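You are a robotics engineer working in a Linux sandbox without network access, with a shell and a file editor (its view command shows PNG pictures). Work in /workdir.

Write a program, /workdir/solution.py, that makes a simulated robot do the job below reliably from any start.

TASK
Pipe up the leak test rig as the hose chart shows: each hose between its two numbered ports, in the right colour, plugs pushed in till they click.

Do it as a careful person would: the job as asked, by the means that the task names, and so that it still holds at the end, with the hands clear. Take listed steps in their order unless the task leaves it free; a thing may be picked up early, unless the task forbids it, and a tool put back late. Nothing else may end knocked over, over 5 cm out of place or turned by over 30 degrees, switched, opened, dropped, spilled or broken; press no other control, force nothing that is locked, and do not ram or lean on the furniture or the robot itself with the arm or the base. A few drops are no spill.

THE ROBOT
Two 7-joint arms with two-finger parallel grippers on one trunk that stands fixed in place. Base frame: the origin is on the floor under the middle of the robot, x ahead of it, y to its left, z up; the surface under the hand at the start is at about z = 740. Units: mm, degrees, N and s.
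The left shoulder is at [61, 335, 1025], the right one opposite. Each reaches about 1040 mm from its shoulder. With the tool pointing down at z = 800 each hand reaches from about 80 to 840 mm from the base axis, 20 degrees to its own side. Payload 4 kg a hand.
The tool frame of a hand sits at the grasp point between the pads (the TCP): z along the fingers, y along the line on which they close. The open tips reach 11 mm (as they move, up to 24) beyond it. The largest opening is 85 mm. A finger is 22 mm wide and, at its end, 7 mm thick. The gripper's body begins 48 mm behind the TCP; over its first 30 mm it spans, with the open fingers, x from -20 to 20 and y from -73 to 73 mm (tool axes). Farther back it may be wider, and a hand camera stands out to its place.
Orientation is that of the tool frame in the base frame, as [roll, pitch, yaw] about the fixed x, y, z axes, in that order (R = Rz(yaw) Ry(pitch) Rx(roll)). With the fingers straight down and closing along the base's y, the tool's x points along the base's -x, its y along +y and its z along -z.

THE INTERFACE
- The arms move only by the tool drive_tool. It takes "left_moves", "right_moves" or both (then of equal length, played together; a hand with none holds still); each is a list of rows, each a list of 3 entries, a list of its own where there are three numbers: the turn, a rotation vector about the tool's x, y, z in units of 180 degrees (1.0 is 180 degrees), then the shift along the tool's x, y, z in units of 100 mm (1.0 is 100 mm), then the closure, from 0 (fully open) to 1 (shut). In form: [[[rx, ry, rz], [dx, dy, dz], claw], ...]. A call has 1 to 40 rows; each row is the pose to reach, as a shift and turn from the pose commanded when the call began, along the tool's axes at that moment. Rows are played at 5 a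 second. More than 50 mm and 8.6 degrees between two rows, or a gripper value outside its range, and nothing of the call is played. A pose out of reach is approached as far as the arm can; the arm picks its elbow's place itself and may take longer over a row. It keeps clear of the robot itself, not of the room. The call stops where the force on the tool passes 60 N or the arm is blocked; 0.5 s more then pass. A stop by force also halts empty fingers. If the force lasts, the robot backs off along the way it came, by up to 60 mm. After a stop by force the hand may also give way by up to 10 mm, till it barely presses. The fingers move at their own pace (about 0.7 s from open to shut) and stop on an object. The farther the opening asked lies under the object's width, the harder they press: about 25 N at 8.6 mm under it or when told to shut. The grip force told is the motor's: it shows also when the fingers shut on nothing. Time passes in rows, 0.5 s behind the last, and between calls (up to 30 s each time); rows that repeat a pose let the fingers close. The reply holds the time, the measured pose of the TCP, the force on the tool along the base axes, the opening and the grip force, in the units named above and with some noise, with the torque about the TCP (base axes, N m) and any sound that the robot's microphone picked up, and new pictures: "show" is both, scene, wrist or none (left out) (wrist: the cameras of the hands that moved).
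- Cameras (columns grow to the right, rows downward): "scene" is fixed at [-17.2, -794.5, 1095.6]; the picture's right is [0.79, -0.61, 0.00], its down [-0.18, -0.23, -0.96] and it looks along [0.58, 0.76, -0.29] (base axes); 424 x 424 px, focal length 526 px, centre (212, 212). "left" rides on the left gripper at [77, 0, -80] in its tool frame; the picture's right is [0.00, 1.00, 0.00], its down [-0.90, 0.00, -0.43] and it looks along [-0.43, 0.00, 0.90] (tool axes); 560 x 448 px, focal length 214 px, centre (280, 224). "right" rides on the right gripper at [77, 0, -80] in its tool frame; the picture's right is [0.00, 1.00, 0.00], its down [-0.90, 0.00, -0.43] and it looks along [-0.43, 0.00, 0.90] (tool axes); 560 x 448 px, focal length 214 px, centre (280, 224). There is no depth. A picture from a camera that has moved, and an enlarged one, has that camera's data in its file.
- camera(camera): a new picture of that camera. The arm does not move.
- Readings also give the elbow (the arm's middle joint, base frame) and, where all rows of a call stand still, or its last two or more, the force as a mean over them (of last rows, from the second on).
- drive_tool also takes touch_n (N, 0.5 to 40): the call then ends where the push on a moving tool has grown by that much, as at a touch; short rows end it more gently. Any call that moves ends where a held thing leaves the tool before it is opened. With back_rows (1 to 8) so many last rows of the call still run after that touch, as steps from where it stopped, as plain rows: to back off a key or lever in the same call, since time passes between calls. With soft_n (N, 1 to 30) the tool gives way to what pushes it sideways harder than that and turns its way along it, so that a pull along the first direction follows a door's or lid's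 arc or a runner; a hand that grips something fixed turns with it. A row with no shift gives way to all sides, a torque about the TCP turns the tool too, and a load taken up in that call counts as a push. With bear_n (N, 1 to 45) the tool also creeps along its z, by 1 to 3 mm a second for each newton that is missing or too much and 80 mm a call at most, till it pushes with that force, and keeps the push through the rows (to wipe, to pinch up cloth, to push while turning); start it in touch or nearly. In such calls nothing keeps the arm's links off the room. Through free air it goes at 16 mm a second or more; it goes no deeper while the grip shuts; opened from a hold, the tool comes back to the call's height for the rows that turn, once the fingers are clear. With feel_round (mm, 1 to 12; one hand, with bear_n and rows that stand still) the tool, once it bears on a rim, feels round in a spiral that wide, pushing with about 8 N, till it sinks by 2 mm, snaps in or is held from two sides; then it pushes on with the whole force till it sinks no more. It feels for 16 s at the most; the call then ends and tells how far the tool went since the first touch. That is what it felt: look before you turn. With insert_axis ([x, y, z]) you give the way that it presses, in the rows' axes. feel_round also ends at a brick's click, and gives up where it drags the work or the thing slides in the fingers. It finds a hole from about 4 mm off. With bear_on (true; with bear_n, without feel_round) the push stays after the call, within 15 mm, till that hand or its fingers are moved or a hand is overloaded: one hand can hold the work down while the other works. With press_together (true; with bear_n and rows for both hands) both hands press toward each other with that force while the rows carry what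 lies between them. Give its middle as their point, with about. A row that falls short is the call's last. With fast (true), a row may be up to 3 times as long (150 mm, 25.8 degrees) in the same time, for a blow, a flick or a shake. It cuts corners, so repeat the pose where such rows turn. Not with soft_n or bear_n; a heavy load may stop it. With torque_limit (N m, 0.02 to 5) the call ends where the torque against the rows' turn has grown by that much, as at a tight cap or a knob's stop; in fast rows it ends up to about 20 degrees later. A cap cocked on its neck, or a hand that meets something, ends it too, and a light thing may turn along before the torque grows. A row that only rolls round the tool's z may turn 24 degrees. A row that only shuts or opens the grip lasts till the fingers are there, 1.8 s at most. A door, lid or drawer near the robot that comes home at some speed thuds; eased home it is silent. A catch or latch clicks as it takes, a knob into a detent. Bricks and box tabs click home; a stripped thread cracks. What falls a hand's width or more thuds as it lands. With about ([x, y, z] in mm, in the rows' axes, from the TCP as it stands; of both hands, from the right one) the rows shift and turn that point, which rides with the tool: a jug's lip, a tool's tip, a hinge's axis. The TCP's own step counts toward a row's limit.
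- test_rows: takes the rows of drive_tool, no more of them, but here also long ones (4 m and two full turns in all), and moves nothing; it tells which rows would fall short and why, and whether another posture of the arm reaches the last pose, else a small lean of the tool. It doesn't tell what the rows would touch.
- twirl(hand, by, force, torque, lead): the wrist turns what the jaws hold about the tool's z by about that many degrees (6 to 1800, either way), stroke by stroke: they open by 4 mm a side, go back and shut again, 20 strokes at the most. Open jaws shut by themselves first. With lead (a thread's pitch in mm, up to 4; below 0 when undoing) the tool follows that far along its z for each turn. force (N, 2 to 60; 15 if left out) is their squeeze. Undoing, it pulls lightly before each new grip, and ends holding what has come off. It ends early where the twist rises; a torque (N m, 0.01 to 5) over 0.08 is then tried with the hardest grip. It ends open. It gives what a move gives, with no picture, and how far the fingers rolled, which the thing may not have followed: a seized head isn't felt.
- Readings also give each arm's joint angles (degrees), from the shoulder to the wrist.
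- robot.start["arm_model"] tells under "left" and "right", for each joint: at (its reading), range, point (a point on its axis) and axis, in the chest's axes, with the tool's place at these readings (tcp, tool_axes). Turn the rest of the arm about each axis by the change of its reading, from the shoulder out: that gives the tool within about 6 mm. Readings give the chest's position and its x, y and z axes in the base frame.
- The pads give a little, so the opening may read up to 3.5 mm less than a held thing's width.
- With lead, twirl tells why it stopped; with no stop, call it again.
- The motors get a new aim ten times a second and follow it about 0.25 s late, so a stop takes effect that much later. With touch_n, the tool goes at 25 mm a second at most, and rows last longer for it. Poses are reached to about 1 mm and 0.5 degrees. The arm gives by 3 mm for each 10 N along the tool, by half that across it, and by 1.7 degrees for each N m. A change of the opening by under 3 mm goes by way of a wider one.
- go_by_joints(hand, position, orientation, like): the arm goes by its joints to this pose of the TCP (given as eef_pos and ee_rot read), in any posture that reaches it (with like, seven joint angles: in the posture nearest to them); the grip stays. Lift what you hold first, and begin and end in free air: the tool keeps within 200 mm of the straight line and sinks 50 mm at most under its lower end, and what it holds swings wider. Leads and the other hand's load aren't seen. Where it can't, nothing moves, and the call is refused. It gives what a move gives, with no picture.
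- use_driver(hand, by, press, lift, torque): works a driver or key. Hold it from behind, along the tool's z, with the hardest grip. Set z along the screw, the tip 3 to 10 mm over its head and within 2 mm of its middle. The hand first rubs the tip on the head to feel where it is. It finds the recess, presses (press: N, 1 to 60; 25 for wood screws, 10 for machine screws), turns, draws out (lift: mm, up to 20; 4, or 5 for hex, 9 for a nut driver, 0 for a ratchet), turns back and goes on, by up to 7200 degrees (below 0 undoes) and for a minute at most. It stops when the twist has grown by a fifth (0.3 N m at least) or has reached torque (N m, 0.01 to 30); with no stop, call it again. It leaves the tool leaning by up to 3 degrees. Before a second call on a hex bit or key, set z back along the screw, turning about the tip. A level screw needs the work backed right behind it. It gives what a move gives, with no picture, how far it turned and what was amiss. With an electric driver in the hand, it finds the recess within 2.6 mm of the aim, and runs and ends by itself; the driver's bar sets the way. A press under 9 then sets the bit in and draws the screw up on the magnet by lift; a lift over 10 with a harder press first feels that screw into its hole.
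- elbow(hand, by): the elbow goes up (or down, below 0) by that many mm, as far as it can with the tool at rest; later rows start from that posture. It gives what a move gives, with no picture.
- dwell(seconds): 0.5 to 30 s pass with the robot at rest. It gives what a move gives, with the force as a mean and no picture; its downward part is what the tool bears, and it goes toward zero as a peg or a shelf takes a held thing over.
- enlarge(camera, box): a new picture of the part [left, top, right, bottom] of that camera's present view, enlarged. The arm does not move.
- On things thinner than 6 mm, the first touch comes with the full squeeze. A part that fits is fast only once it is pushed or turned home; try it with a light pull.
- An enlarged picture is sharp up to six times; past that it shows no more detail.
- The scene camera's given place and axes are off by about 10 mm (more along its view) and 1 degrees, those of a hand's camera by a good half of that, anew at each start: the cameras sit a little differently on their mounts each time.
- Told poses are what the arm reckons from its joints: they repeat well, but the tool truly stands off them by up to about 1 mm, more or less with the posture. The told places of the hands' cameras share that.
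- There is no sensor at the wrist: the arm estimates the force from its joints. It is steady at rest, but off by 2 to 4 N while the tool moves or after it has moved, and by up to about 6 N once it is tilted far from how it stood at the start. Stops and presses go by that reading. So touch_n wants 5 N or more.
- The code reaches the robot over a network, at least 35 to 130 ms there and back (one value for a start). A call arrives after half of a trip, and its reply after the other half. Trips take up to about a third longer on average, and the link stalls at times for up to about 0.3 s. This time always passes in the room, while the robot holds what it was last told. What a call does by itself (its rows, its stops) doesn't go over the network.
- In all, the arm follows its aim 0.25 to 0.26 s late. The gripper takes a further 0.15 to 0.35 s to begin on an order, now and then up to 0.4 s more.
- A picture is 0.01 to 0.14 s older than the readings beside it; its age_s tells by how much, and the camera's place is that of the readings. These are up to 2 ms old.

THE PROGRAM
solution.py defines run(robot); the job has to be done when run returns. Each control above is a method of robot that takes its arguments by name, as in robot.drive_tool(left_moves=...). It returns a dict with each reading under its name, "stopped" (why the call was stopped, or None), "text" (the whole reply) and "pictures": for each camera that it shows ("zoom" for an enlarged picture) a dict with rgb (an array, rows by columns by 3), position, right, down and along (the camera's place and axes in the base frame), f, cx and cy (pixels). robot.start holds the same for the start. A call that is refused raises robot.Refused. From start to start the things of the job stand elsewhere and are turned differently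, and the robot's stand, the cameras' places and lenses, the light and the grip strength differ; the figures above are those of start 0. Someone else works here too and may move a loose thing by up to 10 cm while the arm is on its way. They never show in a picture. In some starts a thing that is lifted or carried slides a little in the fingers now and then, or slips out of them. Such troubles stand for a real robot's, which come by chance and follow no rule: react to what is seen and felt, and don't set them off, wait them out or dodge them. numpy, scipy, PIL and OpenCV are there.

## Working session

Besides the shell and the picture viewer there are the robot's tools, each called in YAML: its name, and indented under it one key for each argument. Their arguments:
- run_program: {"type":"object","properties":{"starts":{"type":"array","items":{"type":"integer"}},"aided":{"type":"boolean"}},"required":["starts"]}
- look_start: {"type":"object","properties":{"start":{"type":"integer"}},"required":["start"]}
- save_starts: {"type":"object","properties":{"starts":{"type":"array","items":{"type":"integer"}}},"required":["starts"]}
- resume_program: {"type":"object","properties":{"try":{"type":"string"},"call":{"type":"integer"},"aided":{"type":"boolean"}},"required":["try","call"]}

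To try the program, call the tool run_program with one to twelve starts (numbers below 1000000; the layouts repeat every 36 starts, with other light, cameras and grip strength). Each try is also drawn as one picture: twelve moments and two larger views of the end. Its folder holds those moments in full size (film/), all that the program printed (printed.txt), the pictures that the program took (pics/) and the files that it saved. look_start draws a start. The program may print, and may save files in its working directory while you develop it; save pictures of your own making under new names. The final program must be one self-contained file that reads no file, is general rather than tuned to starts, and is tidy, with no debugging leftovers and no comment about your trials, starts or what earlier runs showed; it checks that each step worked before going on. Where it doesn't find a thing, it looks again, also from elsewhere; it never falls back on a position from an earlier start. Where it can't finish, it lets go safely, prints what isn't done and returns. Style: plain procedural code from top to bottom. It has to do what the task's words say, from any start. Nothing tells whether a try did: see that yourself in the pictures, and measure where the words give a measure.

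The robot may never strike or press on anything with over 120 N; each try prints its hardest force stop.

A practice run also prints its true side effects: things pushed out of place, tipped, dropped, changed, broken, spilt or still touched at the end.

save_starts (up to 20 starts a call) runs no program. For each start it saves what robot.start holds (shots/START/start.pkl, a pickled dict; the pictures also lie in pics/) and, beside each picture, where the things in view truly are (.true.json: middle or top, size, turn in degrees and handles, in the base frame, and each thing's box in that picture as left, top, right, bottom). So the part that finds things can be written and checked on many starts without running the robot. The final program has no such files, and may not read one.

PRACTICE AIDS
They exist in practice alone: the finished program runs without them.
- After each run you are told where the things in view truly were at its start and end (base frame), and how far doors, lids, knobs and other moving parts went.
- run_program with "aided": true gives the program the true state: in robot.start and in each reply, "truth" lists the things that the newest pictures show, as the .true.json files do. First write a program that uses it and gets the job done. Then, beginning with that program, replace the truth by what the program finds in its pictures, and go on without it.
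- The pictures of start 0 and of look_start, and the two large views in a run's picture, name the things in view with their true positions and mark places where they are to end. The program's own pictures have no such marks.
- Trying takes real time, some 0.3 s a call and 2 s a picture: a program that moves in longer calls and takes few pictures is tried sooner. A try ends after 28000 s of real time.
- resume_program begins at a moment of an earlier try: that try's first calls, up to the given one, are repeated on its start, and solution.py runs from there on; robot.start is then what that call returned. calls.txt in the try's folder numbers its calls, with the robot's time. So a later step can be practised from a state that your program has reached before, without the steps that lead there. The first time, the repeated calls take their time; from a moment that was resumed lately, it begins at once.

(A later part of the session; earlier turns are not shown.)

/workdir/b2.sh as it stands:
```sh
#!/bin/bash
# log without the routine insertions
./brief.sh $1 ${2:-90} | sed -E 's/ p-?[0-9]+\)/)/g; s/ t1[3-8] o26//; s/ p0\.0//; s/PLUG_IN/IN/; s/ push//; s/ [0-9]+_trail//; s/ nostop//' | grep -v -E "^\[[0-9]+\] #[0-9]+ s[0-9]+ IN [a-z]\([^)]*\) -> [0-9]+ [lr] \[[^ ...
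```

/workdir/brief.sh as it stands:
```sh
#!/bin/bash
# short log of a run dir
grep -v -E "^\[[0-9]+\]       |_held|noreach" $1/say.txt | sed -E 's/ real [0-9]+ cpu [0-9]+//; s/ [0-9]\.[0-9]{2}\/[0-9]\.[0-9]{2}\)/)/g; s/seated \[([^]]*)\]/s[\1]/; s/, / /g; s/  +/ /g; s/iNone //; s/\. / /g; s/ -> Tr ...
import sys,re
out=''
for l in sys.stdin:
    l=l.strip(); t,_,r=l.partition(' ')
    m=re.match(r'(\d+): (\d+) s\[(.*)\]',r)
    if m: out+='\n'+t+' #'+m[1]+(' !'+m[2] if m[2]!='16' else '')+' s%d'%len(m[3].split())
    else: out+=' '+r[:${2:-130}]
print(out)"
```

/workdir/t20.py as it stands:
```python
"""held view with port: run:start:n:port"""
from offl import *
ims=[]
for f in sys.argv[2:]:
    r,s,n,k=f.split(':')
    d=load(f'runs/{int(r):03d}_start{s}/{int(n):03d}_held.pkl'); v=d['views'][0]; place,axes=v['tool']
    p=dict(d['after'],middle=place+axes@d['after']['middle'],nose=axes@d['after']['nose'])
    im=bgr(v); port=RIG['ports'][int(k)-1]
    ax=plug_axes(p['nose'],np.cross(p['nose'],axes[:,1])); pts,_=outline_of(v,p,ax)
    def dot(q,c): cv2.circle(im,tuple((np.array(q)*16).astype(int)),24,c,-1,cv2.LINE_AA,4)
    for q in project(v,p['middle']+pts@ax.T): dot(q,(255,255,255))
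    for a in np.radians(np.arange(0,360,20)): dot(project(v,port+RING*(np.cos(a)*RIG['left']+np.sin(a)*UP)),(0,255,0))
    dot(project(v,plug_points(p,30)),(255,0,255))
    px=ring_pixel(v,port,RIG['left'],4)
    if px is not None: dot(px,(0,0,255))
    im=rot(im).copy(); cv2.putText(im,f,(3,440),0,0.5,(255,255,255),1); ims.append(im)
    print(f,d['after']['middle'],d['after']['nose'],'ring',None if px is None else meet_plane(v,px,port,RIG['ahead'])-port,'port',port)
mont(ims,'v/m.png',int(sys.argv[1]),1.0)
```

View /workdir/v/m.png

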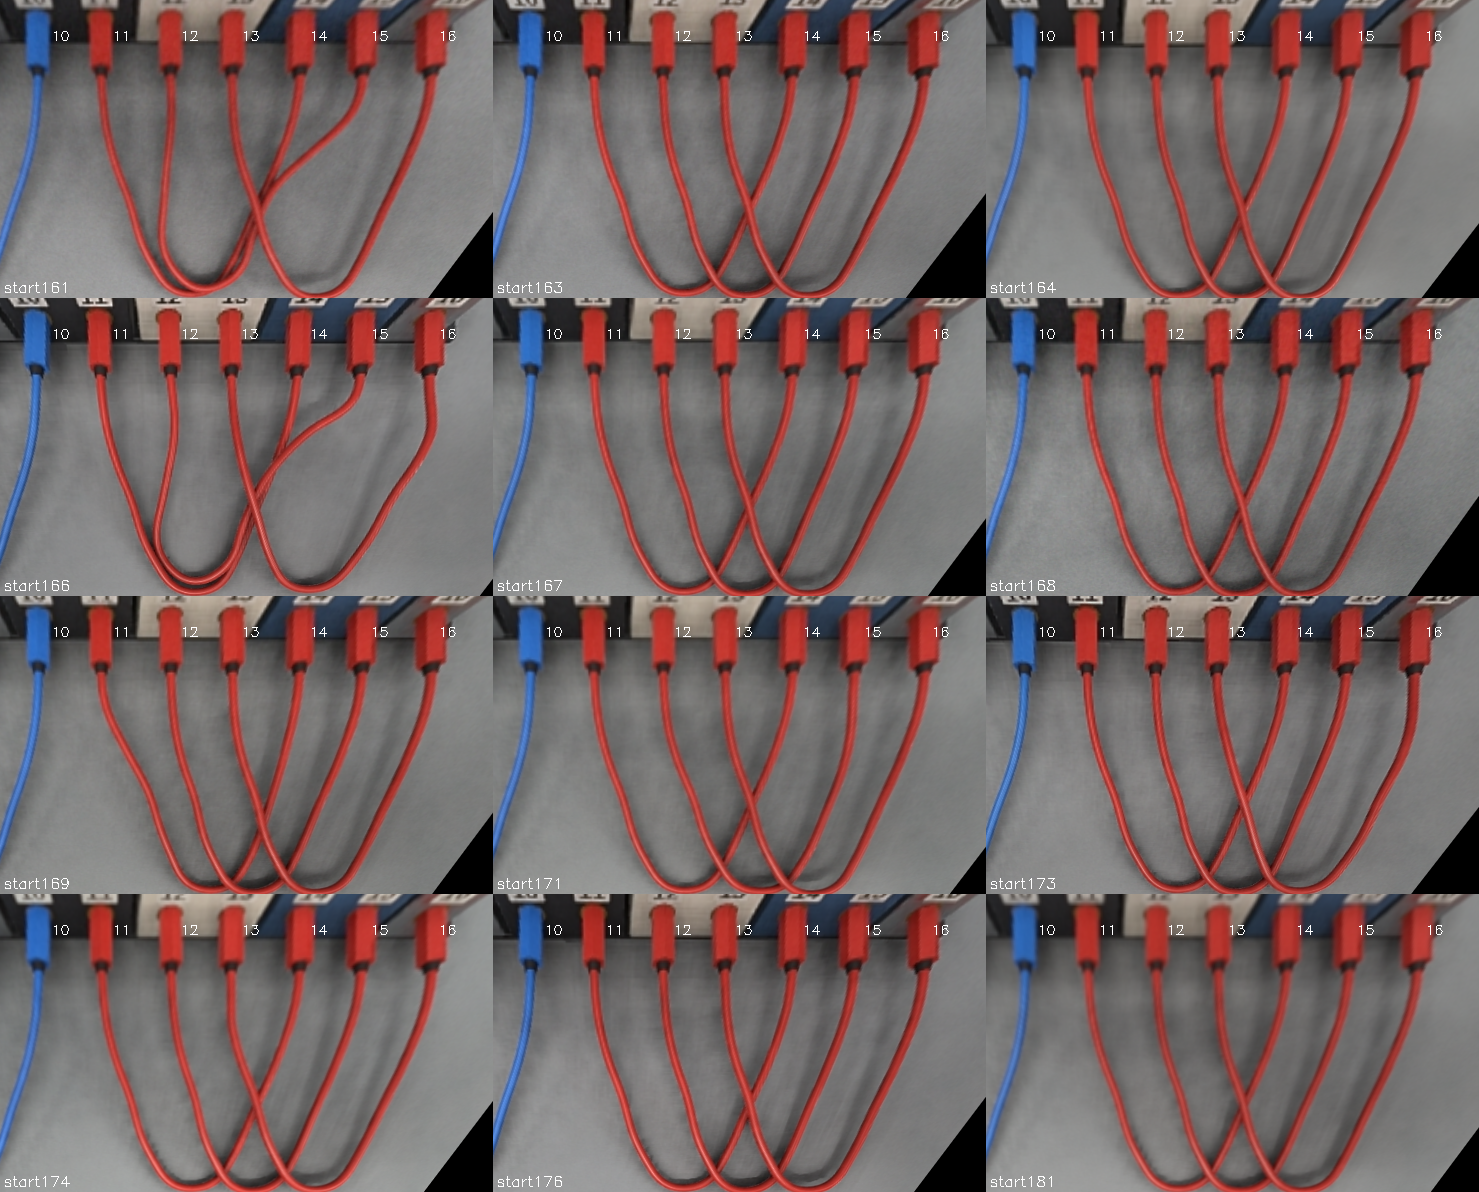

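```bash
cd /workdir; for s in 181 161 163 164 166 167 168 169 171 173 174 176; do echo "== $s"; ./b2.sh runs/030_start$s 210 | tail -n +2 | grep -v "^\[[0-9]*\] #[0-9]* s[0-9]*$" | sed 's/ trail True//; s/PARK \(.\)(\([^)]*\)) .([^)]*) \([lr]\) \[[^]]*\] i[0-9]* y[-0-9]* t[0-9]* o[0-9]* r[-0-9.]* p[0-9.]* w[0-9.]* to/PARK \1(\2) \3 to/' ; done
```

```text
== 181
[61] #002 !15 s0
[78] #003 s0 PARK b(72,299,9 y-22) l to [409 403 33.]
[126] #005 s0 PARK y(144,124,9 y-34) l to [415 198 40.]
[302] #013 s3 IN y(97,163,9 y-46) -> 4 l [ 99 165 9.] y-46 r20.0 w14.4 x 14.0 F0 push S 1.7 F-2
[345] #016 s4 PARK r(100,-52,8 y-4) r to [415 -17 39.]
[390] #018 s4 IN b(54,94,7 y-7) -> 5 l [57 94 7.] y-11 t21 o26 r3.1 p3.8 w14.7 S -0.7 F-2
[473] #022 s6 IN b(239,444,8 y9) -> 6 l [242 443 8.] y33 t24 o30 r17.4 p5.0 w15.6 S -0.4 F-2
== 161
[60] #002 s0 PARK b(56,250,9 y1) l to [415 258 36.]
[107] #004 s0 PARK y(62,118,9 y-6) l to [415 148 40.]
[318] #014 s4 PARK b(149,-136,10 y31) b(167,-109,10 y25) -> park False LAY_OUT b(149,-136,10 y31) b(167,-109,10 y25) [] r [ 188 -160 11.] i4 y32 t0 o20 r9.7 p2.3 w5.3 to [159 166 32.]
[393] #017 s4 PARK r(111,-219,10 y-94) r(147,-218,10 y-90) -> park False LAY_OUT r(111,-219,10 y-94) r(147,-218,10 y-90) [] r [ 108 -173 12.] i4 y-94 t0 o20 r9.8 p2.7 w5.3 to [ 159 -174 32.]
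[442] #018 s4 PARK r(49,-104,9 y1) r to [416 -87 40.]
[491] #020 s4 PARK b(62,67,9 y14) l to [415 23 35.] UNWIND left [67.0 16.0 32.0 105.0 170.0 -61.0 -32.0] -> [9.0 21.0 -45.0 104.0 17.0 62.0 120.0] True []
[811] #034 s10 PARK r(73,-327,9 y-22) r to [ 415 -362 38.]
[943] #040 s12 IN r(251,-67,9 y23) -> 12 r [261 -71 9.] y23 t16 o20 r3.6 p4.2 w14.1 S -0.6 F-0
== 163
[54] #002 s0 PARK y(221,86,15 y-61) l to [415 294 35.]
[104] #004 s0 PARK b(77,257,10 y56) l to [415 201 31.]
[149] #006 s0 PARK b(248,285,12 y24) l to [415 204 34.]
[196] #008 s0 PARK b(236,234,10 y-3) l to [412 204 33.]
[240] #010 s0 PARK b(64,91,8 y-8) l to [415 -16 36.]
[287] #012 s0 IN y(234,366,8 y21) -> 1 l [240 364 8.] y18 t19 o26 r1.8 p6.4 w14.0 S -0.8 F-1
[371] #016 s2 IN y(156,379,7 y-9) -> 2 l [167 381 7.] y-12 t17 o20 r1.4 p8.9 w14.4 S -1.3 F-2
[466] #021 s4 PARK r(83,45,9 y-12) l to [415 64 40.]
== 164
[57] #002 s0 PARK y(162,106,8 y-25) l to [415 248 34.]
[105] #004 s0 PARK b(51,158,8 y4) l to [415 158 38.]
[315] #015 s4 PARK r(128,-42,9 y4) r to [415 -52 39.]
== 166
[56] #002 s0 PARK b(81,268,9 y3) b(76,241,9 y11) -> park False LAY_OUT b(81,268,9 y3) b(76,241,9 y11) [] l [127 266 7.] i4 y3 t0 o20 r6.6 p5.4 w4.8 to [159 286 33.]
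[101] #003 s0 PARK b(113,284,10 y-0) l to [415 178 38.]
[148] #005 s0 PARK y(48,169,8 y-53) l to [414 269 38.]
[449] #019 s6 PARK r(78,-88,8 y29) r to [414 -31 39.]
[806] #035 s13 IN r(133,-251,10 y-44) -> 15 r [ 135 -249 10.] y-41 t16 o20 r4.2 p3.5 w14.4 S 1.1 F-1
[846] #037 s14 IN r(106,-429,12 y-28) -> 13 r [ 105 -429 12.] y-23 t27 o26 r4.7 p3.0 w15.3 S 1.8 F-0
[897] #039 !15 s15
[914] #040 !15 s15
[929] #041 s15 IN r(108,-147,12 y102) -> 16 -> plug_in False LAY_OPEN r(108,-147,12 y102) r [ 104 -186 22.] i3 y-92 t0 o20 r3.8 p1.4 w5.1 to [ 149 -330 32.] heard ['heard: thud']
[1001] #044 s15 IN r(51,-263,7 y10) -> 16 -> plug_in False LAY_OPEN r(51,-263,7 y10) r [ 105 -273 12.] i6 y5 t0 o20 r5.5 p0.5 w4.8 to [ 124 -330 32.]
[1032] #045 s15 IN r(55,-300,7 y-2) -> 16 r [ 66 -299 6.] y18 t24 o30 r2.2 p6.7 w15.3 S -7.0 F-20 short {'right': ([57.0 -336.0 47.0] [8.8 -0.4 1.5] 0.6 [-2.7 -1.1 1.6])} []
== 167
[59] #002 s0 PARK b(132,277,8 y21) l to [415 228 39.]
[104] #004 s0 PARK y(105,173,9 y7) l to [415 138 38.]
[317] #015 s4 PARK r(93,-96,8 y-14) r to [415 -67 38.]
[659] #031 s11 IN r(141,-260,11 y-68) -> 14 r [ 142 -257 11.] y-68 r4.3 p1.7 w13.9 S -3.8 F-23 short {'right': ([33.0 -245.0 52.0] [11.4 -0.4 1.7] 1.7 [-1.7 -0.5 0.7])} []
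[698] #033 s12 IN r(88,-364,9 y-68) -> 12 -> plug_in False LAY_OUT r(107,-376,9 y-57) r(88,-364,9 y-68) [-156.0 1.0] r [ 106 -322 6.] i4 y-68 t0 o20 r3.9 p0.6 w5.1 to [ 159 -274 34.]
[876] #040 s15 IN r(118,-343,9 y-59) -> 16 r [ 119 -341 9.] y-59 r19.9 w13.9 x 12.3 F1 push S -1.8 F2
== 168
[55] #002 s0 PARK y(73,442,12 y30) y(61,431,11 y23) -> park False LAY_OUT y(73,442,12 y30) y(61,431,11 y23) [] l [109 407 23.] i6 y31 t0 o20 r4.4 p15.9 w4.8 to [169 366 32.]
[102] #003 s0 PARK y(114,369,14 y-4) l to [415 374 38.]
[147] #005 s0 PARK y(231,399,10 y3) y(229,356,14 y3) l [409 376 -7.] i32 y72 t30 o20 r3.4 p2.1 -> False 0.0 CARRY FAILED 0.0 []
[176] #006 s0 PARK y(231,398,11 y3) y(229,356,14 y3) l [408 379 -2.] i31 y63 t30 o20 r3.6 p7.2 -> False 0.0 CARRY FAILED 0.0 []
[204] #007 s0 PARK y(231,397,12 y2) l to [415 241 31.]
[244] #009 s0 PARK b(161,258,9 y-58) l to [415 398 38.]
[447] #019 s4 PARK r(114,-86,8 y-1) r to [415 -72 38.]
== 169
[60] #002 s0 PARK b(82,300,9 y-8) l to [415 423 34.]
[110] #004 s0 PARK y(111,189,8 y1) l to [415 158 39.]
[327] #015 s4 PARK r(119,-28,8 y-0) l to [415 -37 38.]
[458] #021 s6 IN b(244,482,9 y10) -> 6 l [247 482 8.] y35 t28 o30 r17.6 p5.0 w15.7 short {'left': ([51.0 111.0 55.0] [-33.4 -128.7 285.4] 14.7 [-1.4 -3.1 -4.5])} ['heard: thud' 'stopped in row 4 (left hand): the held thing left the tool; the commanded pose is now the measured one'] CARRY FAILED 0.0 ['heard: thud' 'stopped in row 4 (left hand): the held thing left the tool; the commanded pose is now the measured one']
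== 171
[59] #002 s0 PARK y(192,310,10 y-26) l to [414 423 34.]
[107] #004 s0 PARK b(89,260,9 y-19) l to [415 308 39.]
[400] #018 s6 PARK r(82,-60,8 y7) r to [415 -22 35.]
== 173
[59] #002 s0 PARK b(30,192,10 y-24) l to [415 408 38.]
[108] #004 s0 PARK y(117,158,9 y34) l to [415 113 39.]
[151] #006 s0 IN y(174,357,8 y30) -> 1 l [177 355 9.] y30 t12 o26 r8.1 w13.9 S -6.8 F-20 short {'left': ([24.0 330.0 47.0] [8.7 0.6 2.7] 1.2 [-3.8 0.7 1.4])} []
[200] #008 s1 IN y(94,203,8 y-50) -> 3 l [ 96 205 8.] y-50 r19.9 w13.9 S -6.3 F-20 short {'left': ([28.0 242.0 46.0] [9.3 -0.1 2.1] 1.2 [-1.3 0.6 1.4])} []
[236] #010 s2 IN y(237,102,10 y-13) -> 2 -> plug_in False LAY_OUT y(233,123,9 y16) y(237,102,10 y-13) [289.0 1.0] l [330 95 12.] i15 y16 t0 o20 r4.2 p3.2 w5.3 to [214 206 32.]
[277] #011 s2 IN y(113,208,9 y3) -> 2 l [116 208 9.] y3 r9.7 w13.9 S -6.5 F-22 short {'left': ([27.0 289.0 47.0] [8.9 0.0 1.5] 1.5 [-1.7 0.8 0.5])} []
[325] #013 s3 IN y(85,165,8 y-43) -> 4 l [ 87 167 8.] y-43 r19.9 w13.9 S -6.8 F-20 short {'left': ([26.0 200.0 46.0] [8.7 0.2 2.1] 1.3 [-3.6 -0.2 2.3])} []
[365] #015 s4 PARK r(111,-77,8 y-4) r to [415 -82 40.]
[408] #017 s4 IN b(72,77,8 y14) -> 5 l [75 76 8.] y14 r11.4 w13.9 S -5.6 F-20 short {'left': ([29.0 158.0 45.0] [9.9 0.0 2.7] 1.4 [-2.8 0.2 4.0])} []
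[452] #019 s5 IN b(122,-2,8 y-65) -> 9 r [124 1 8.] y-65 r20.0 w13.9 S -5.6 F-20 short {'right': ([29.0 -20.0 45.0] [9.7 -0.4 2.5] 1.4 [-2.1 2.1 1.3])} []
[493] #021 s6 IN b(233,433,8 y2) -> 6 l [236 433 8.] y2 r15.9 w13.9 S -6.1 F-20 short {'left': ([27.0 110.0 46.0] [9.4 0.3 2.2] 1.4 [-1.6 0.8 3.0])} []
[545] #023 s7 IN b(130,-49,8 y-67) -> 8 r [131 -46 8.] y-67 r16.9 w13.9 S -5.9 F-20 short {'right': ([27.0 23.0 47.0] [9.5 -0.9 1.8] 1.4 [-3.5 0.5 1.8])} []
[585] #025 s8 PARK r(95,-259,11 y-17) r to [ 414 -301 34.]
[632] #027 s8 IN b(126,-156,9 y75) -> 7 -> plug_in False LAY_OUT b(101,-161,9 y83) b(126,-156,9 y75) [64.0 2.0] r [ 138 -200 6.] i4 y-105 t0 o20 r4.8 p2.0 w5.3 to [ 159 -134 34.]
[680] #028 s8 IN b(110,-130,9 y5) -> 7 r [ 113 -130 9.] y5 r19.8 w13.9 S -4.9 F-20 short {'right': ([30.0 65.0 47.0] [10.7 -0.5 1.7] 1.5 [-2.4 -1.8 2.8])} []
[729] #030 s9 IN b(117,-79,8 y-61) -> 10 r [119 -76 8.] y-61 r20.0 w13.9 S -5.6 F-21 short {'right': ([28.0 -66.0 46.0] [10.0 -0.6 2.1] 1.2 [-2.1 -0.2 1.9])} []
[770] #032 s10 IN r(230,-51,8 y0) -> 11 r [233 -51 8.] y0 r16.6 w13.9 S -6.0 F-22 short {'right': ([28.0 -108.0 46.0] [9.7 -0.1 1.9] 1.3 [-2.1 -0.3 0.0])} []
[821] #034 s11 IN r(115,-254,9 y-60) -> 14 r [ 116 -251 9.] y-60 r20.0 w13.9 S -6.6 F-22 short {'right': ([26.0 -245.0 46.0] [9.1 -0.2 2.5] 1.4 [-1.7 0.9 -0.2])} []
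[862] #036 s12 IN r(97,-317,8 y15) -> 12 r [ 100 -318 8.] y15 r12.9 w13.9 S -6.4 F-21 short {'right': ([27.0 -156.0 47.0] [9.0 -0.2 1.4] 1.2 [-2.7 0.2 -0.1])} []
[908] #038 s13 IN r(117,-297,8 y-54) -> 15 r [ 118 -295 8.] y-54 r15.2 w13.9 S -6.4 F-20 short {'right': ([26.0 -287.0 46.0] [8.8 -0.2 2.2] 1.4 [-2.3 2.1 3.1])} []
[945] #040 s14 IN r(195,-301,9 y3) -> 13 r [ 198 -301 9.] y3 t19 o26 r19.8 w13.9 S -5.4 F-22 short {'right': ([28.0 -198.0 46.0] [10.0 -0.3 2.4] 1.4 [-0.3 -0.4 0.7])} []
[991] #042 s15 IN r(124,-352,7 y-62) -> 16 r [ 126 -350 7.] y-62 r19.4 p0.8 w14.5 S -5.8 F-22 short {'right': ([29.0 -334.0 49.0] [9.6 -0.1 2.2] 1.4 [-3.2 1.0 0.2])} []
== 174
[60] #002 s0 PARK b(87,267,8 y7) l to [415 238 38.]
[110] #004 s0 PARK y(56,165,8 y-3) r to [415 148 40.]
[331] #015 s4 PARK r(121,-20,10 y43) r(80,-88,9 y29) -> park False LAY_OUT r(121,-20,10 y43) r(80,-88,9 y29) [] r [154 -51 12.] i4 y42 t0 o20 r9.8 p2.5 w4.8 to [159 176 32.]
[374] #016 !15 s4
[393] #017 !15 s4
[408] #018 !15 s4 PARK b(163,14,20 y-56) -> park False LAY_OUT b(163,14,20 y-56) [] r [187 50 25.] i4 y-56 t20 o20 r1.7 p4.3 w4.8 to [157 -24 35.]
[455] #019 s4 PARK b(103,-100,9 y-7) r to [ 415 -177 34.]
[502] #021 s4 PARK b(232,-147,8 y3) r to [ 415 -177 34.]
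[552] #023 s4 PARK b(230,-171,8 y11) r to [ 414 -177 34.]
[599] #025 s4 PARK b(232,-200,9 y5) r to [ 414 -181 34.]
[644] #027 s4 PARK r(168,33,14 y94) r to [407 -82 38.]
[1134] #049 s14 IN r(232,-56,8 y-8) -> 13 r [235 -55 8.] y-8 r12.1 w14.0 x 3.1 F1 push x 4.6 F-2 push x 5.1 F-0 push x 14.8 F-2 push x 3.8 F-0 push x 14.7 F-3 push x 4.5 F-1 push x 14.3 F-4
[1219] #059 s14 IN r(88,-201,11 y4) -> 13 r [ 87 -201 11.] y4 t11 o20 r3.0 p3.4 w14.8 S 1.2 F-3
== 176
[64] #002 s0 PARK b(104,223,9 y-11) l to [415 288 40.] UNWIND left [86.0 -24.0 68.0 128.0 24.0 64.0 147.0] -> [-66.0 51.0 -117.0 125.0 44.0 86.0 111.0] True []
[120] #004 s0 PARK y(150,126,9 y-22) l to [415 188 39.]
[249] #011 s2 IN y(236,241,8 y10) -> 2 -> plug_in False LAY_OUT y(233,189,9 y8) y(236,241,8 y10) [289.0 1.0] l [278 183 8.] i4 y8 t0 o20 r9.7 p0.5 w5.1 to [159 206 32.]
[375] #016 s4 PARK r(97,-30,8 y-15) r to [415 -27 35.]
[556] #024 s7 IN b(126,-54,9 y-65) -> 8 r [127 -51 9.] y-65 r17.5 w14.1 x 13.4 F2 push S 2.6 F-4
[872] #039 s14 IN r(230,-2,8 y1) -> 13 r [233 -2 8.] y1 r18.5 w14.1 S 0.5 F-3 UNWIND right [136.0 -16.0 90.0 122.0 18.0 59.0 124.0] -> [-11.0 6.0 -49.0 119.0 5.0 58.0 139.0] True []
```

```bash
cd /workdir; python3 tv.py 5 030:174:15,18,19,21,23,25,27,29:-30:240 030:166:37,41:-250:240; cp v/m.png v/m1.png; python3 t20.py 3 30:174:50:13 30:174:52:13 30:174:54:13 30:174:60:13 30:169:23:6 25:134:9:1 2>&1 | tail -7; ls runs/030_start169 | sed -n 20,26p; grep -A22 "PLUG_IN r(232,-56" runs/030_start174/say.txt | cut -c1-150
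```

```text
30:174:50:13 [-2.37 -0.49 21.48] [-0.99  0.    0.12] ring [ 0.   -0.08 -0.12] port [ 643.61 -295.86  770.56]
30:174:52:13 [-2.4  -0.76 21.47] [-1.    0.    0.05] ring [ 0.   -0.29 -0.01] port [ 643.61 -295.86  770.56]
30:174:54:13 [-2.37 -0.36 21.5 ] [-1.    0.    0.05] ring [-0.    0.13  0.03] port [ 643.61 -295.86  770.56]
30:174:60:13 [ 1.22 -0.11 22.72] [-0.97  0.04  0.25] ring [ 0.   -0.19 -0.14] port [ 643.61 -295.86  770.56]
30:169:23:6 [-3.03 -1.39 25.98] [-0.98 -0.02  0.2 ] ring [ 0.   -0.63 -0.02] port [693.1   63.03 770.53]
25:134:9:1 [-6.19 -0.15 32.13] [-0.99  0.   -0.11] ring [-0.    0.12 -0.34] port [742.61 382.52 770.59]
020_held.pkl
021_scene.pkl
022_scene.pkl
023_held.pkl
024_scene.pkl
025_held.pkl
026_scene.pkl
[1134] PLUG_IN r(232,-56,8 y-8 p1 1.34/0.87) -> 13
[1147]   grip right [235. -55.   8.] iNone yaw -8 tilt 16 open 26 room 12.1 price 0.0 -> True 14.0
[1160]   050_held shift [-0.4 -0.5 -0.5] turn [0.2 8.2] sup 0.83 w 13.6
[1161]   051_held shift [ 0.3 -0.2  0.3] turn [0.  0.6] sup 0.85 w 13.6
[1165]   push x 3.1 F1 
[1167]   052_held shift [-0.3 -0.1 -0.3] turn [-0.1  3.2] sup 0.85 w 13.6
[1171]   push x 4.6 F-2 
[1172]   053_held shift [-0.   0.2 -0. ] turn [-0.   0.2] sup 0.80 w 13.6
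[1176]   push x 5.1 F-0 
[1178]   054_held shift [0.  0.2 0. ] turn [ 0.2 -0. ] sup 0.85 w 13.6
[1181]   push x 14.8 F-2 
[1182]   055_held shift [ 0.1 -0.4  0.1] turn [-0.  -0.1] sup 0.85 w 13.6
[1186]   push x 3.8 F-0 
[1188]   056_held shift [-0.1 -0.  -0.1] turn [-0.1  0.2] sup 0.83 w 14.0
[1192]   push x 14.7 F-3 
[1193]   057_held shift [0.1 0.1 0.1] turn [-0. -0.] sup 0.80 w 14.0
[1197]   push x 4.5 F-1 
[1198]   058_held shift [0.3 0.1 0.3] turn [0.1 0. ] sup 0.85 w 14.0
[1202]   push x 14.3 F-4 
[1219] 059_scene plugs 16 seated [1, 2, 3, 4, 5, 6, 7, 8, 9, 10, 11, 12, 14, 15] real 2060 cpu 150
[1219]       r(92,-320,9 y-20 p2 1.24/0.89) r(88,-201,11 y4 p-4 1.35/0.69) m71
[1219] PLUG_IN r(88,-201,11 y4 p-4 1.35/0.69) -> 13
[1233]   grip right [  87. -201.   11.] iNone yaw 4 tilt 11 open 20 room 3.0 price 3.4 -> True 14.8
```

View /workdir/v/m1.png

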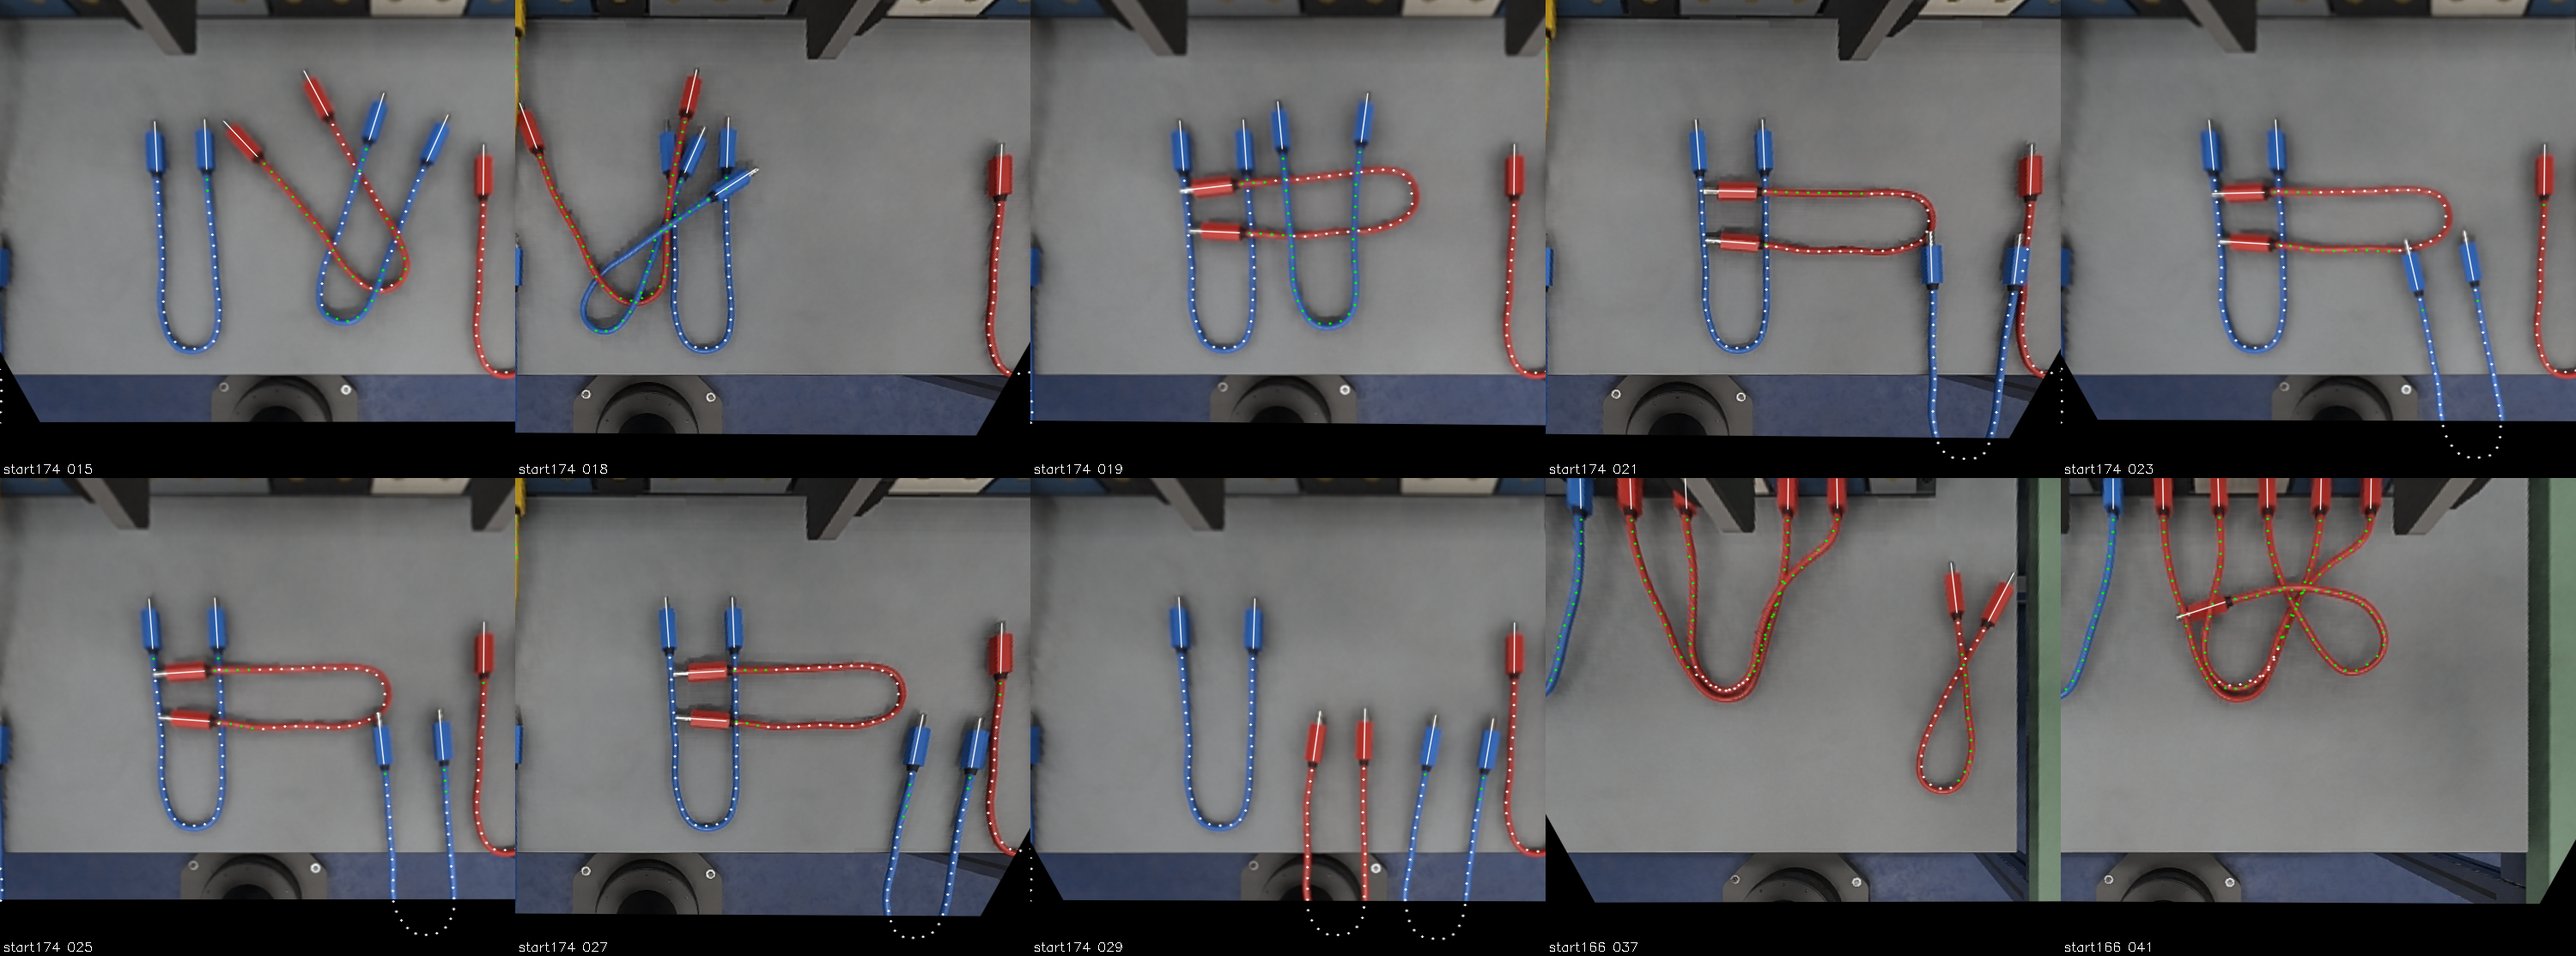

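View /workdir/v/m.png

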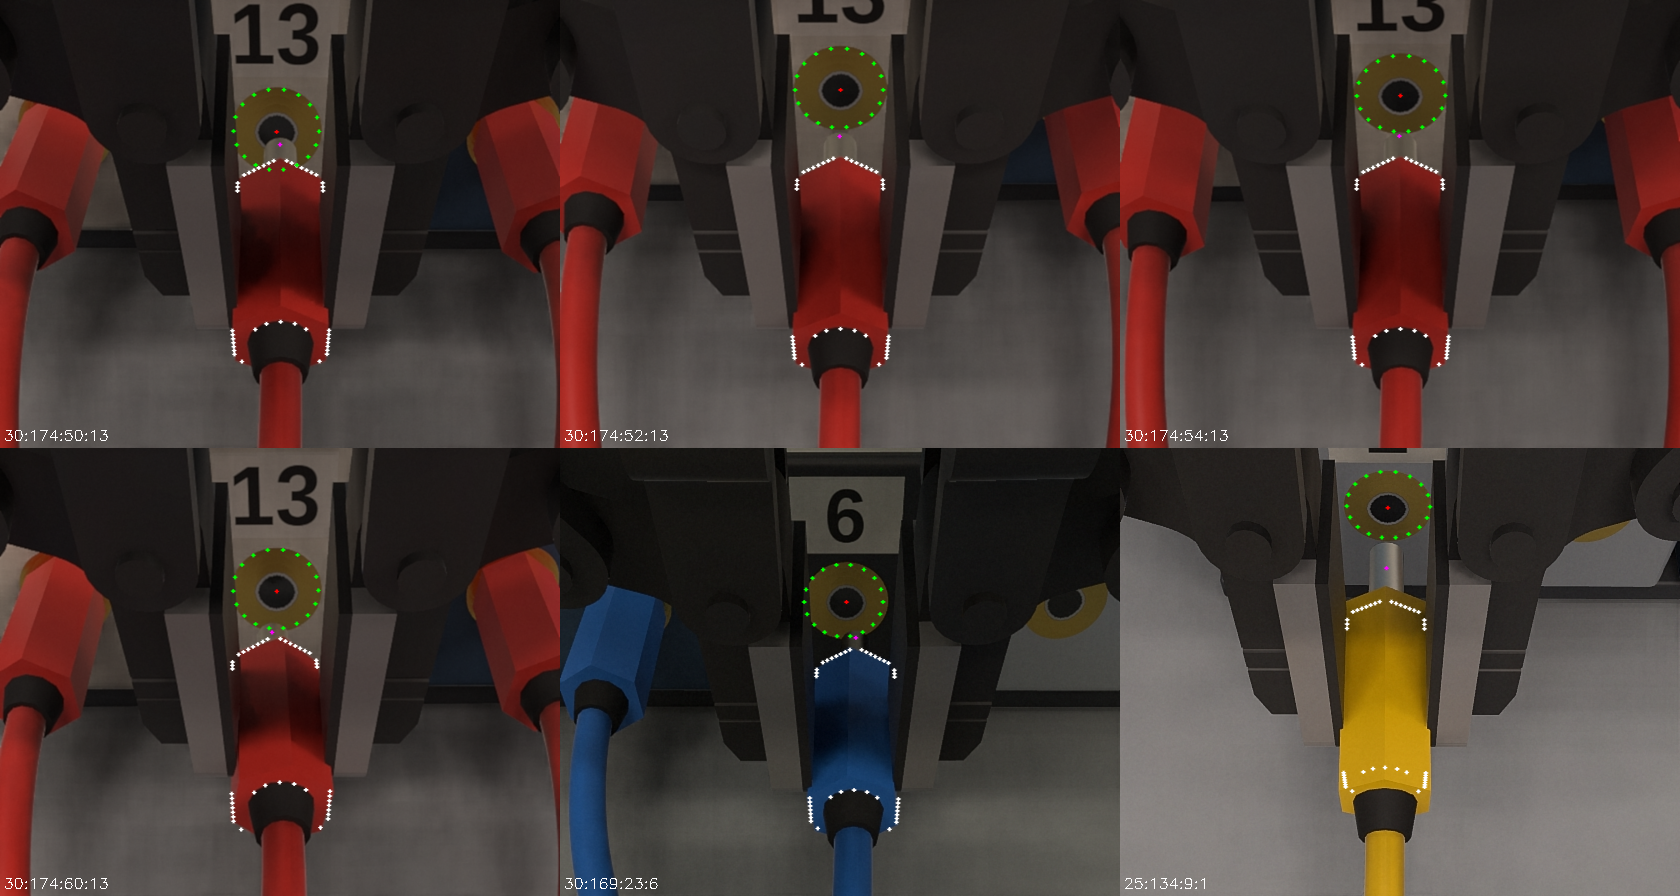

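```bash
cd /workdir; grep "r([0-9]*,-[34][0-9][0-9]" runs/030_start166/say.txt | cut -c1-130; echo; sed -n '/^\[458\] PLUG_IN/,/^\[560/p' runs/030_start169/say.txt | head -14 | cut -c1-200; echo; grep -h "grip .*iNone" runs/02[458]_*/say.txt runs/030_*/say.txt | awk '{print $NF}' | sort -n | uniq -c | tr '\n' ';'; grep -l "left the tool" runs/0{21,24,25,28,30}_*/say.txt
```

```text
[56]       r(95,-391,8 y7 p1 1.44/0.88) r(105,-429,11 y-28 p10 1.42/0.87) m50
[846] PLUG_IN r(106,-429,12 y-28 p9 1.42/0.78) -> 13
[1032]       r#13(out1.3 1.34/0.64) r(55,-300,7 y-2 p9 1.36/0.75) m16
[1032] PLUG_IN r(55,-300,7 y-2 p9 1.36/0.75) -> 16

[458] PLUG_IN b(244,482,9 y10 p12 1.30/0.93) -> 6
[472]   grip left [247. 482.   8.] iNone yaw 35 tilt 28 open 30 room 17.6 price 5.0 -> True 15.7
[484]   short {'left': ([51.0, 111.0, 55.0], [-33.4, -128.7, 285.4], 14.7, [-1.4, -3.1, -4.5])} ['heard: thud', 'stopped in row 4 (left hand): the held thing left the tool; the commanded pose is now t
[484]   CARRY FAILED 0.0 ['heard: thud', 'stopped in row 4 (left hand): the held thing left the tool; the commanded pose is now the measured one']
[501] 022_scene plugs 16 seated [1, 2, 3, 4, 5, 9] real 978 cpu 63
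[501]       b(137,-51,10 y-54 p4 1.25/0.92) b(87,-9,31 y-47 p15 1.03/0.74) m56
[501] PLUG_IN b(87,-9,31 y-47 p15 1.03/0.74) -> 6
[517]   grip right [89. -7. 30.] iNone yaw -47 tilt 30 open 26 room 5.1 price 1.7 -> True 14.0
[530]   023_held shift [ 0.1 -1.4  0.1] turn [-1.1  3.5] sup 0.90 w 14.0
[534]   push S 0.7 F-2 
[552] 024_scene plugs 16 seated [1, 2, 3, 4, 5, 6, 9] real 1069 cpu 69
[552]       b#6(out1.2 1.33/0.81) b(139,-56,9 y-72 p1 1.19/0.78) m30
[552] PLUG_IN b(139,-56,9 y-72 p1 1.19/0.78) -> 8
[569]   grip right [140. -53.   9.] iNone yaw -72 tilt 16 open 26 room 20.0 price 0.0 -> True 14.3

      3 0.0;      1 13.5;      1 13.7;     78 13.9;    286 14.0;    153 14.1;     59 14.3;     95 14.4;     12 14.5;      9 14.7;     23 14.8;     13 14.9;      2 15.0;      1 15.1;      2 15.2;      3 15.3;      4 15.6;      1 15.7;      1 16.1;      1 26.0;runs/021_start17/say.txt
runs/030_start169/say.txt
```

```bash
cd /workdir && ls && wc -l src/*.py && cat mk.sh && cat dev.py
```

```text
b2.sh
base.py
brief.sh
cal0.py
cal_0_left.pkl
cal_0_right.pkl
cal_4_left.pkl
cal_4_right.pkl
cal_9_left.pkl
cal_9_right.pkl
dev.py
e1.py
e2.py
e3.py
e4.py
e5.py
e6.py
e7.py
last.sh
mk.sh
mont.py
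offl.py
pics
runs
shots
show.py
solution.py
src
start0
t1.py
t10.py
t11.py
t12.py
t13.py
t14.py
t15.py
t16.py
t17.py
t18.py
t19.py
t2.py
t20.py
t21.py
t22.py
t23.py
t24.py
t25.py
t3.py
t4.py
t5.py
t6.py
t7.py
t8.py
t9.py
t9b.py
t_cal.py
top.py
tr.py
tv.py
v
vis0.py
x1.py
x2.py
x3.py
xr.py
   72 src/00_head.py
  101 src/10_motion.py
  100 src/20_camera.py
  171 src/30_rig.py
   63 src/40_chart.py
   52 src/50_survey.py
  150 src/52_plugs.py
  105 src/54_hoses.py
   74 src/56_scene.py
  147 src/60_grasps.py
  146 src/70_handling.py
  220 src/80_steps.py
  141 src/90_job.py
 1542 total
#!/bin/bash
cd /workdir; cat src/*.py dev.py "$@" > solution.py; python3 -m pyflakes solution.py 2>/dev/null; python3 -c "import ast;ast.parse(open('solution.py').read())"


# ---- development hooks
import os as _os, pickle as _pickle, time as _time
np.set_printoptions(precision=1, suppress=True, linewidth=200)
_T0 = _time.time()
def say(*a):
    with open('say.txt', 'a') as f: print(f"[{READINGS.get('time', 0):.0f}]", *a, file=f)
def pack(v):
    w = {k: v[k] for k in ('hand', 'grey', 'lines', 'told', 'f', 'centre')}; w['tool'] = tool_pose(v['hand'])
    w['png'] = cv2.imencode('.png', np.clip(v['rgb'] * v['grey'] + .5, 0, 255).astype(np.uint8))[1]
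    return w
_N = [0]
def keep(name, views=(), **more):
    _N[0] += 1
    name = '%03d_%s' % (_N[0], name)
    _pickle.dump(dict(views=[pack(v) for v in views], ERRORS=ERRORS, RIG=RIG, time=READINGS.get('time'), **more), open(name + '.pkl', 'wb'))
    return name
def _extra():
    return [l[:150] for l in READINGS['text'].split('\n') if not l.startswith(('left_', 'right_', 'chest', 'time')) and 'joints allow' not in l and l.strip()]
_move_hands = move_hands
def move_hands(robot, goals, *a, **k):
    ok = _move_hands(robot, goals, *a, **k)
    if k.get('touch_n', 0) > 15:
        h = next(iter(goals)); say('  push', 'S' if 'snap' in READINGS['text'] else 'x', round(float((goals[h][-1][0] - tool_pose(h)[0]) @ RIG['ahead']) - 16, 1), 'F%.0f' % READINGS[h + '_ft_force'][0], '' if READINGS['stopped'] else 'nostop')
    elif not ok:
        say('  short', {h: (np.round(bench_place(g[0]) if RIG else g[0]).tolist(), (tool_pose(h)[0] - g[0]).round(1).tolist(), round(float(angle_between(tool_pose(h)[1], g[1])), 1), READINGS[h + '_ft_force']) for h, g in ((h, p[-1]) for h, p in goals.items())}, _extra())
    elif 'heard' in READINGS['text']: say('  heard', _extra())
    return ok
def pl(p):
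    b = bench_place(p['middle'])
    return f"{p['colour'][0]}({b[0]:.0f},{b[1]:.0f},{b[2]:.0f} y{heading(p['nose']):.0f} p{np.degrees(np.arcsin(p['nose'][2])):.0f} {p['score']:.2f}/{p['support']:.2f})" if 'port' not in p else f"{p['colour'][0]}#{p['port'] + 1}(out{p['out']:.1f} {p['score']:.2f}/{p['support']:.2f})"
_understand = understand
def understand(views, links, before=None):
    sc = _understand(views, links, before)
    name = keep('scene', views, scene={k: v for k, v in sc.items() if k != 'views'}, links=links)
    say(name, 'plugs', len(sc['plugs']), 'seated', [p + 1 for p in sc['seated']], f'real {_time.time() - _T0:.0f} cpu {_time.process_time():.0f}')
    for h in sc['hoses']:
        if not all(p['still'] for p in h['plugs']): say('     ', _hs(h), f"m{h['margin']:.0f}")
    return sc
_inspect_held = inspect_held
def inspect_held(robot, hand, held, grey):
    new, view = _inspect_held(robot, hand, held, grey)
    name = keep('held', [view], before=held, after=new)
    fr = plug_axes(held['nose'], np.cross(held['nose'], [0, 1, 0]))
    say(' ', name, 'shift', (new['middle'] - held['middle']) @ fr, 'turn', np.degrees(new['nose'] @ fr)[1:], f"sup {new['support']:.2f} w {READINGS[hand + '_grip_width']}")
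    return new, view
_grip = grip
def grip(robot, hand, grasp):
    w = _grip(robot, hand, grasp)
    ax = grasp['axes']
    say('  grip', hand, np.round(bench_place(grasp['point'])), f"i{grasp.get('index')} yaw {heading(np.cross(ax[:, 1], UP)):.0f} tilt {np.degrees(np.arccos(min(1, -ax[2, 2]))):.0f} open {grasp['opening']} room {grasp['room']:.1f} price {grasp['price']:.1f} -> {w} {READINGS[hand + '_grip_width']}")
    return w
_is_still_there = is_still_there
def is_still_there(robot, hand, grasp):
    ok = _is_still_there(robot, hand, grasp)
    if not ok: say('  NOT THERE', keep('hover', [look(robot, hand)], grasp=grasp))
    return ok
_in_reach = in_reach
def in_reach(robot, hand, poses):
    class R:
        Refused = robot.Refused
        def test_rows(self, **k):
            try: r = robot.test_rows(**k)
            except robot.Refused as e:
                say('   refused', str(e)[:200]); raise
            if 'short' in r['text']: say('   noreach', hand, f"yaw {heading(np.cross(poses[0][1][:, 1], UP)):.0f}", r['text'][:150].replace('\n', ' '))
            return r
    return _in_reach(R(), hand, poses)
def _wrap(name, tell):
    f = globals()[name]
    def g(robot, *a):
        say(name.upper(), tell(*a)); r = f(robot, *a)
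        if not r: say('  ->', name, r)
        return r
    globals()[name] = g
_hs = lambda h: ' '.join(pl(p) for p in h['plugs'])
_wrap('plug_in', lambda sc, p, port, landing=None: f"{pl(p)} -> {port + 1}")
_wrap('unplug', lambda sc, p: pl(p))
_wrap('park', lambda sc, h, b: _hs(h))
_wrap('lay_out', lambda sc, h, *a: _hs(h) + ' ' + str(np.round(a).tolist()))
_wrap('lay_open', lambda sc, h, p: pl(p))
_row_in = row_in
def row_in(views, rows):
    ports = _row_in(views, rows)
    keep('cal', views, rows=rows); say('CAL', len(ports), ports.mean(0), *[np.round(ERRORS[h], 2).tolist() for h in HANDS])
    return ports
_unwind = unwind
def unwind(robot, hand, pose):
    a = np.round(READINGS[hand + '_joint angles']).tolist(); _unwind(robot, hand, pose)
    say('  UNWIND', hand, a, '->', np.round(READINGS[hand + '_joint angles']).tolist(), has_arrived(hand, pose), _extra())
_carry = carry
def carry(robot, plan):
    ok = _carry(robot, plan)
    if ok and plan[1].get('index'): say('  to', np.round(bench_place(plan[2][-1][0])))
    if not ok: say('  CARRY FAILED', READINGS[plan[0] + '_grip_width'], _extra())
    return ok
def snap(robot, name, box=None):
    r = robot.enlarge(camera='scene', box=box)['pictures']['zoom'] if box else robot.camera(camera='scene')['pictures']['scene']
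    _N[0] += 1
    cv2.imwrite('%03d_%s.png' % (_N[0], name), np.asarray(r['rgb'])[..., ::-1])
_plugs_are_inboard = plugs_are_inboard
def plugs_are_inboard(robot, hand, scene, hose):
    global look
    real = look; got = []
    look = lambda r, h: (got.append(real(r, h)), got[0])[1]
    ok = _plugs_are_inboard(robot, hand, scene, hose)
    look = real
    say('  trail', ok, keep('trail', got, scene={k: v for k, v in scene.items() if k != 'views'}, k=[h is hose for h in scene['hoses']].index(True)))
    return ok
```

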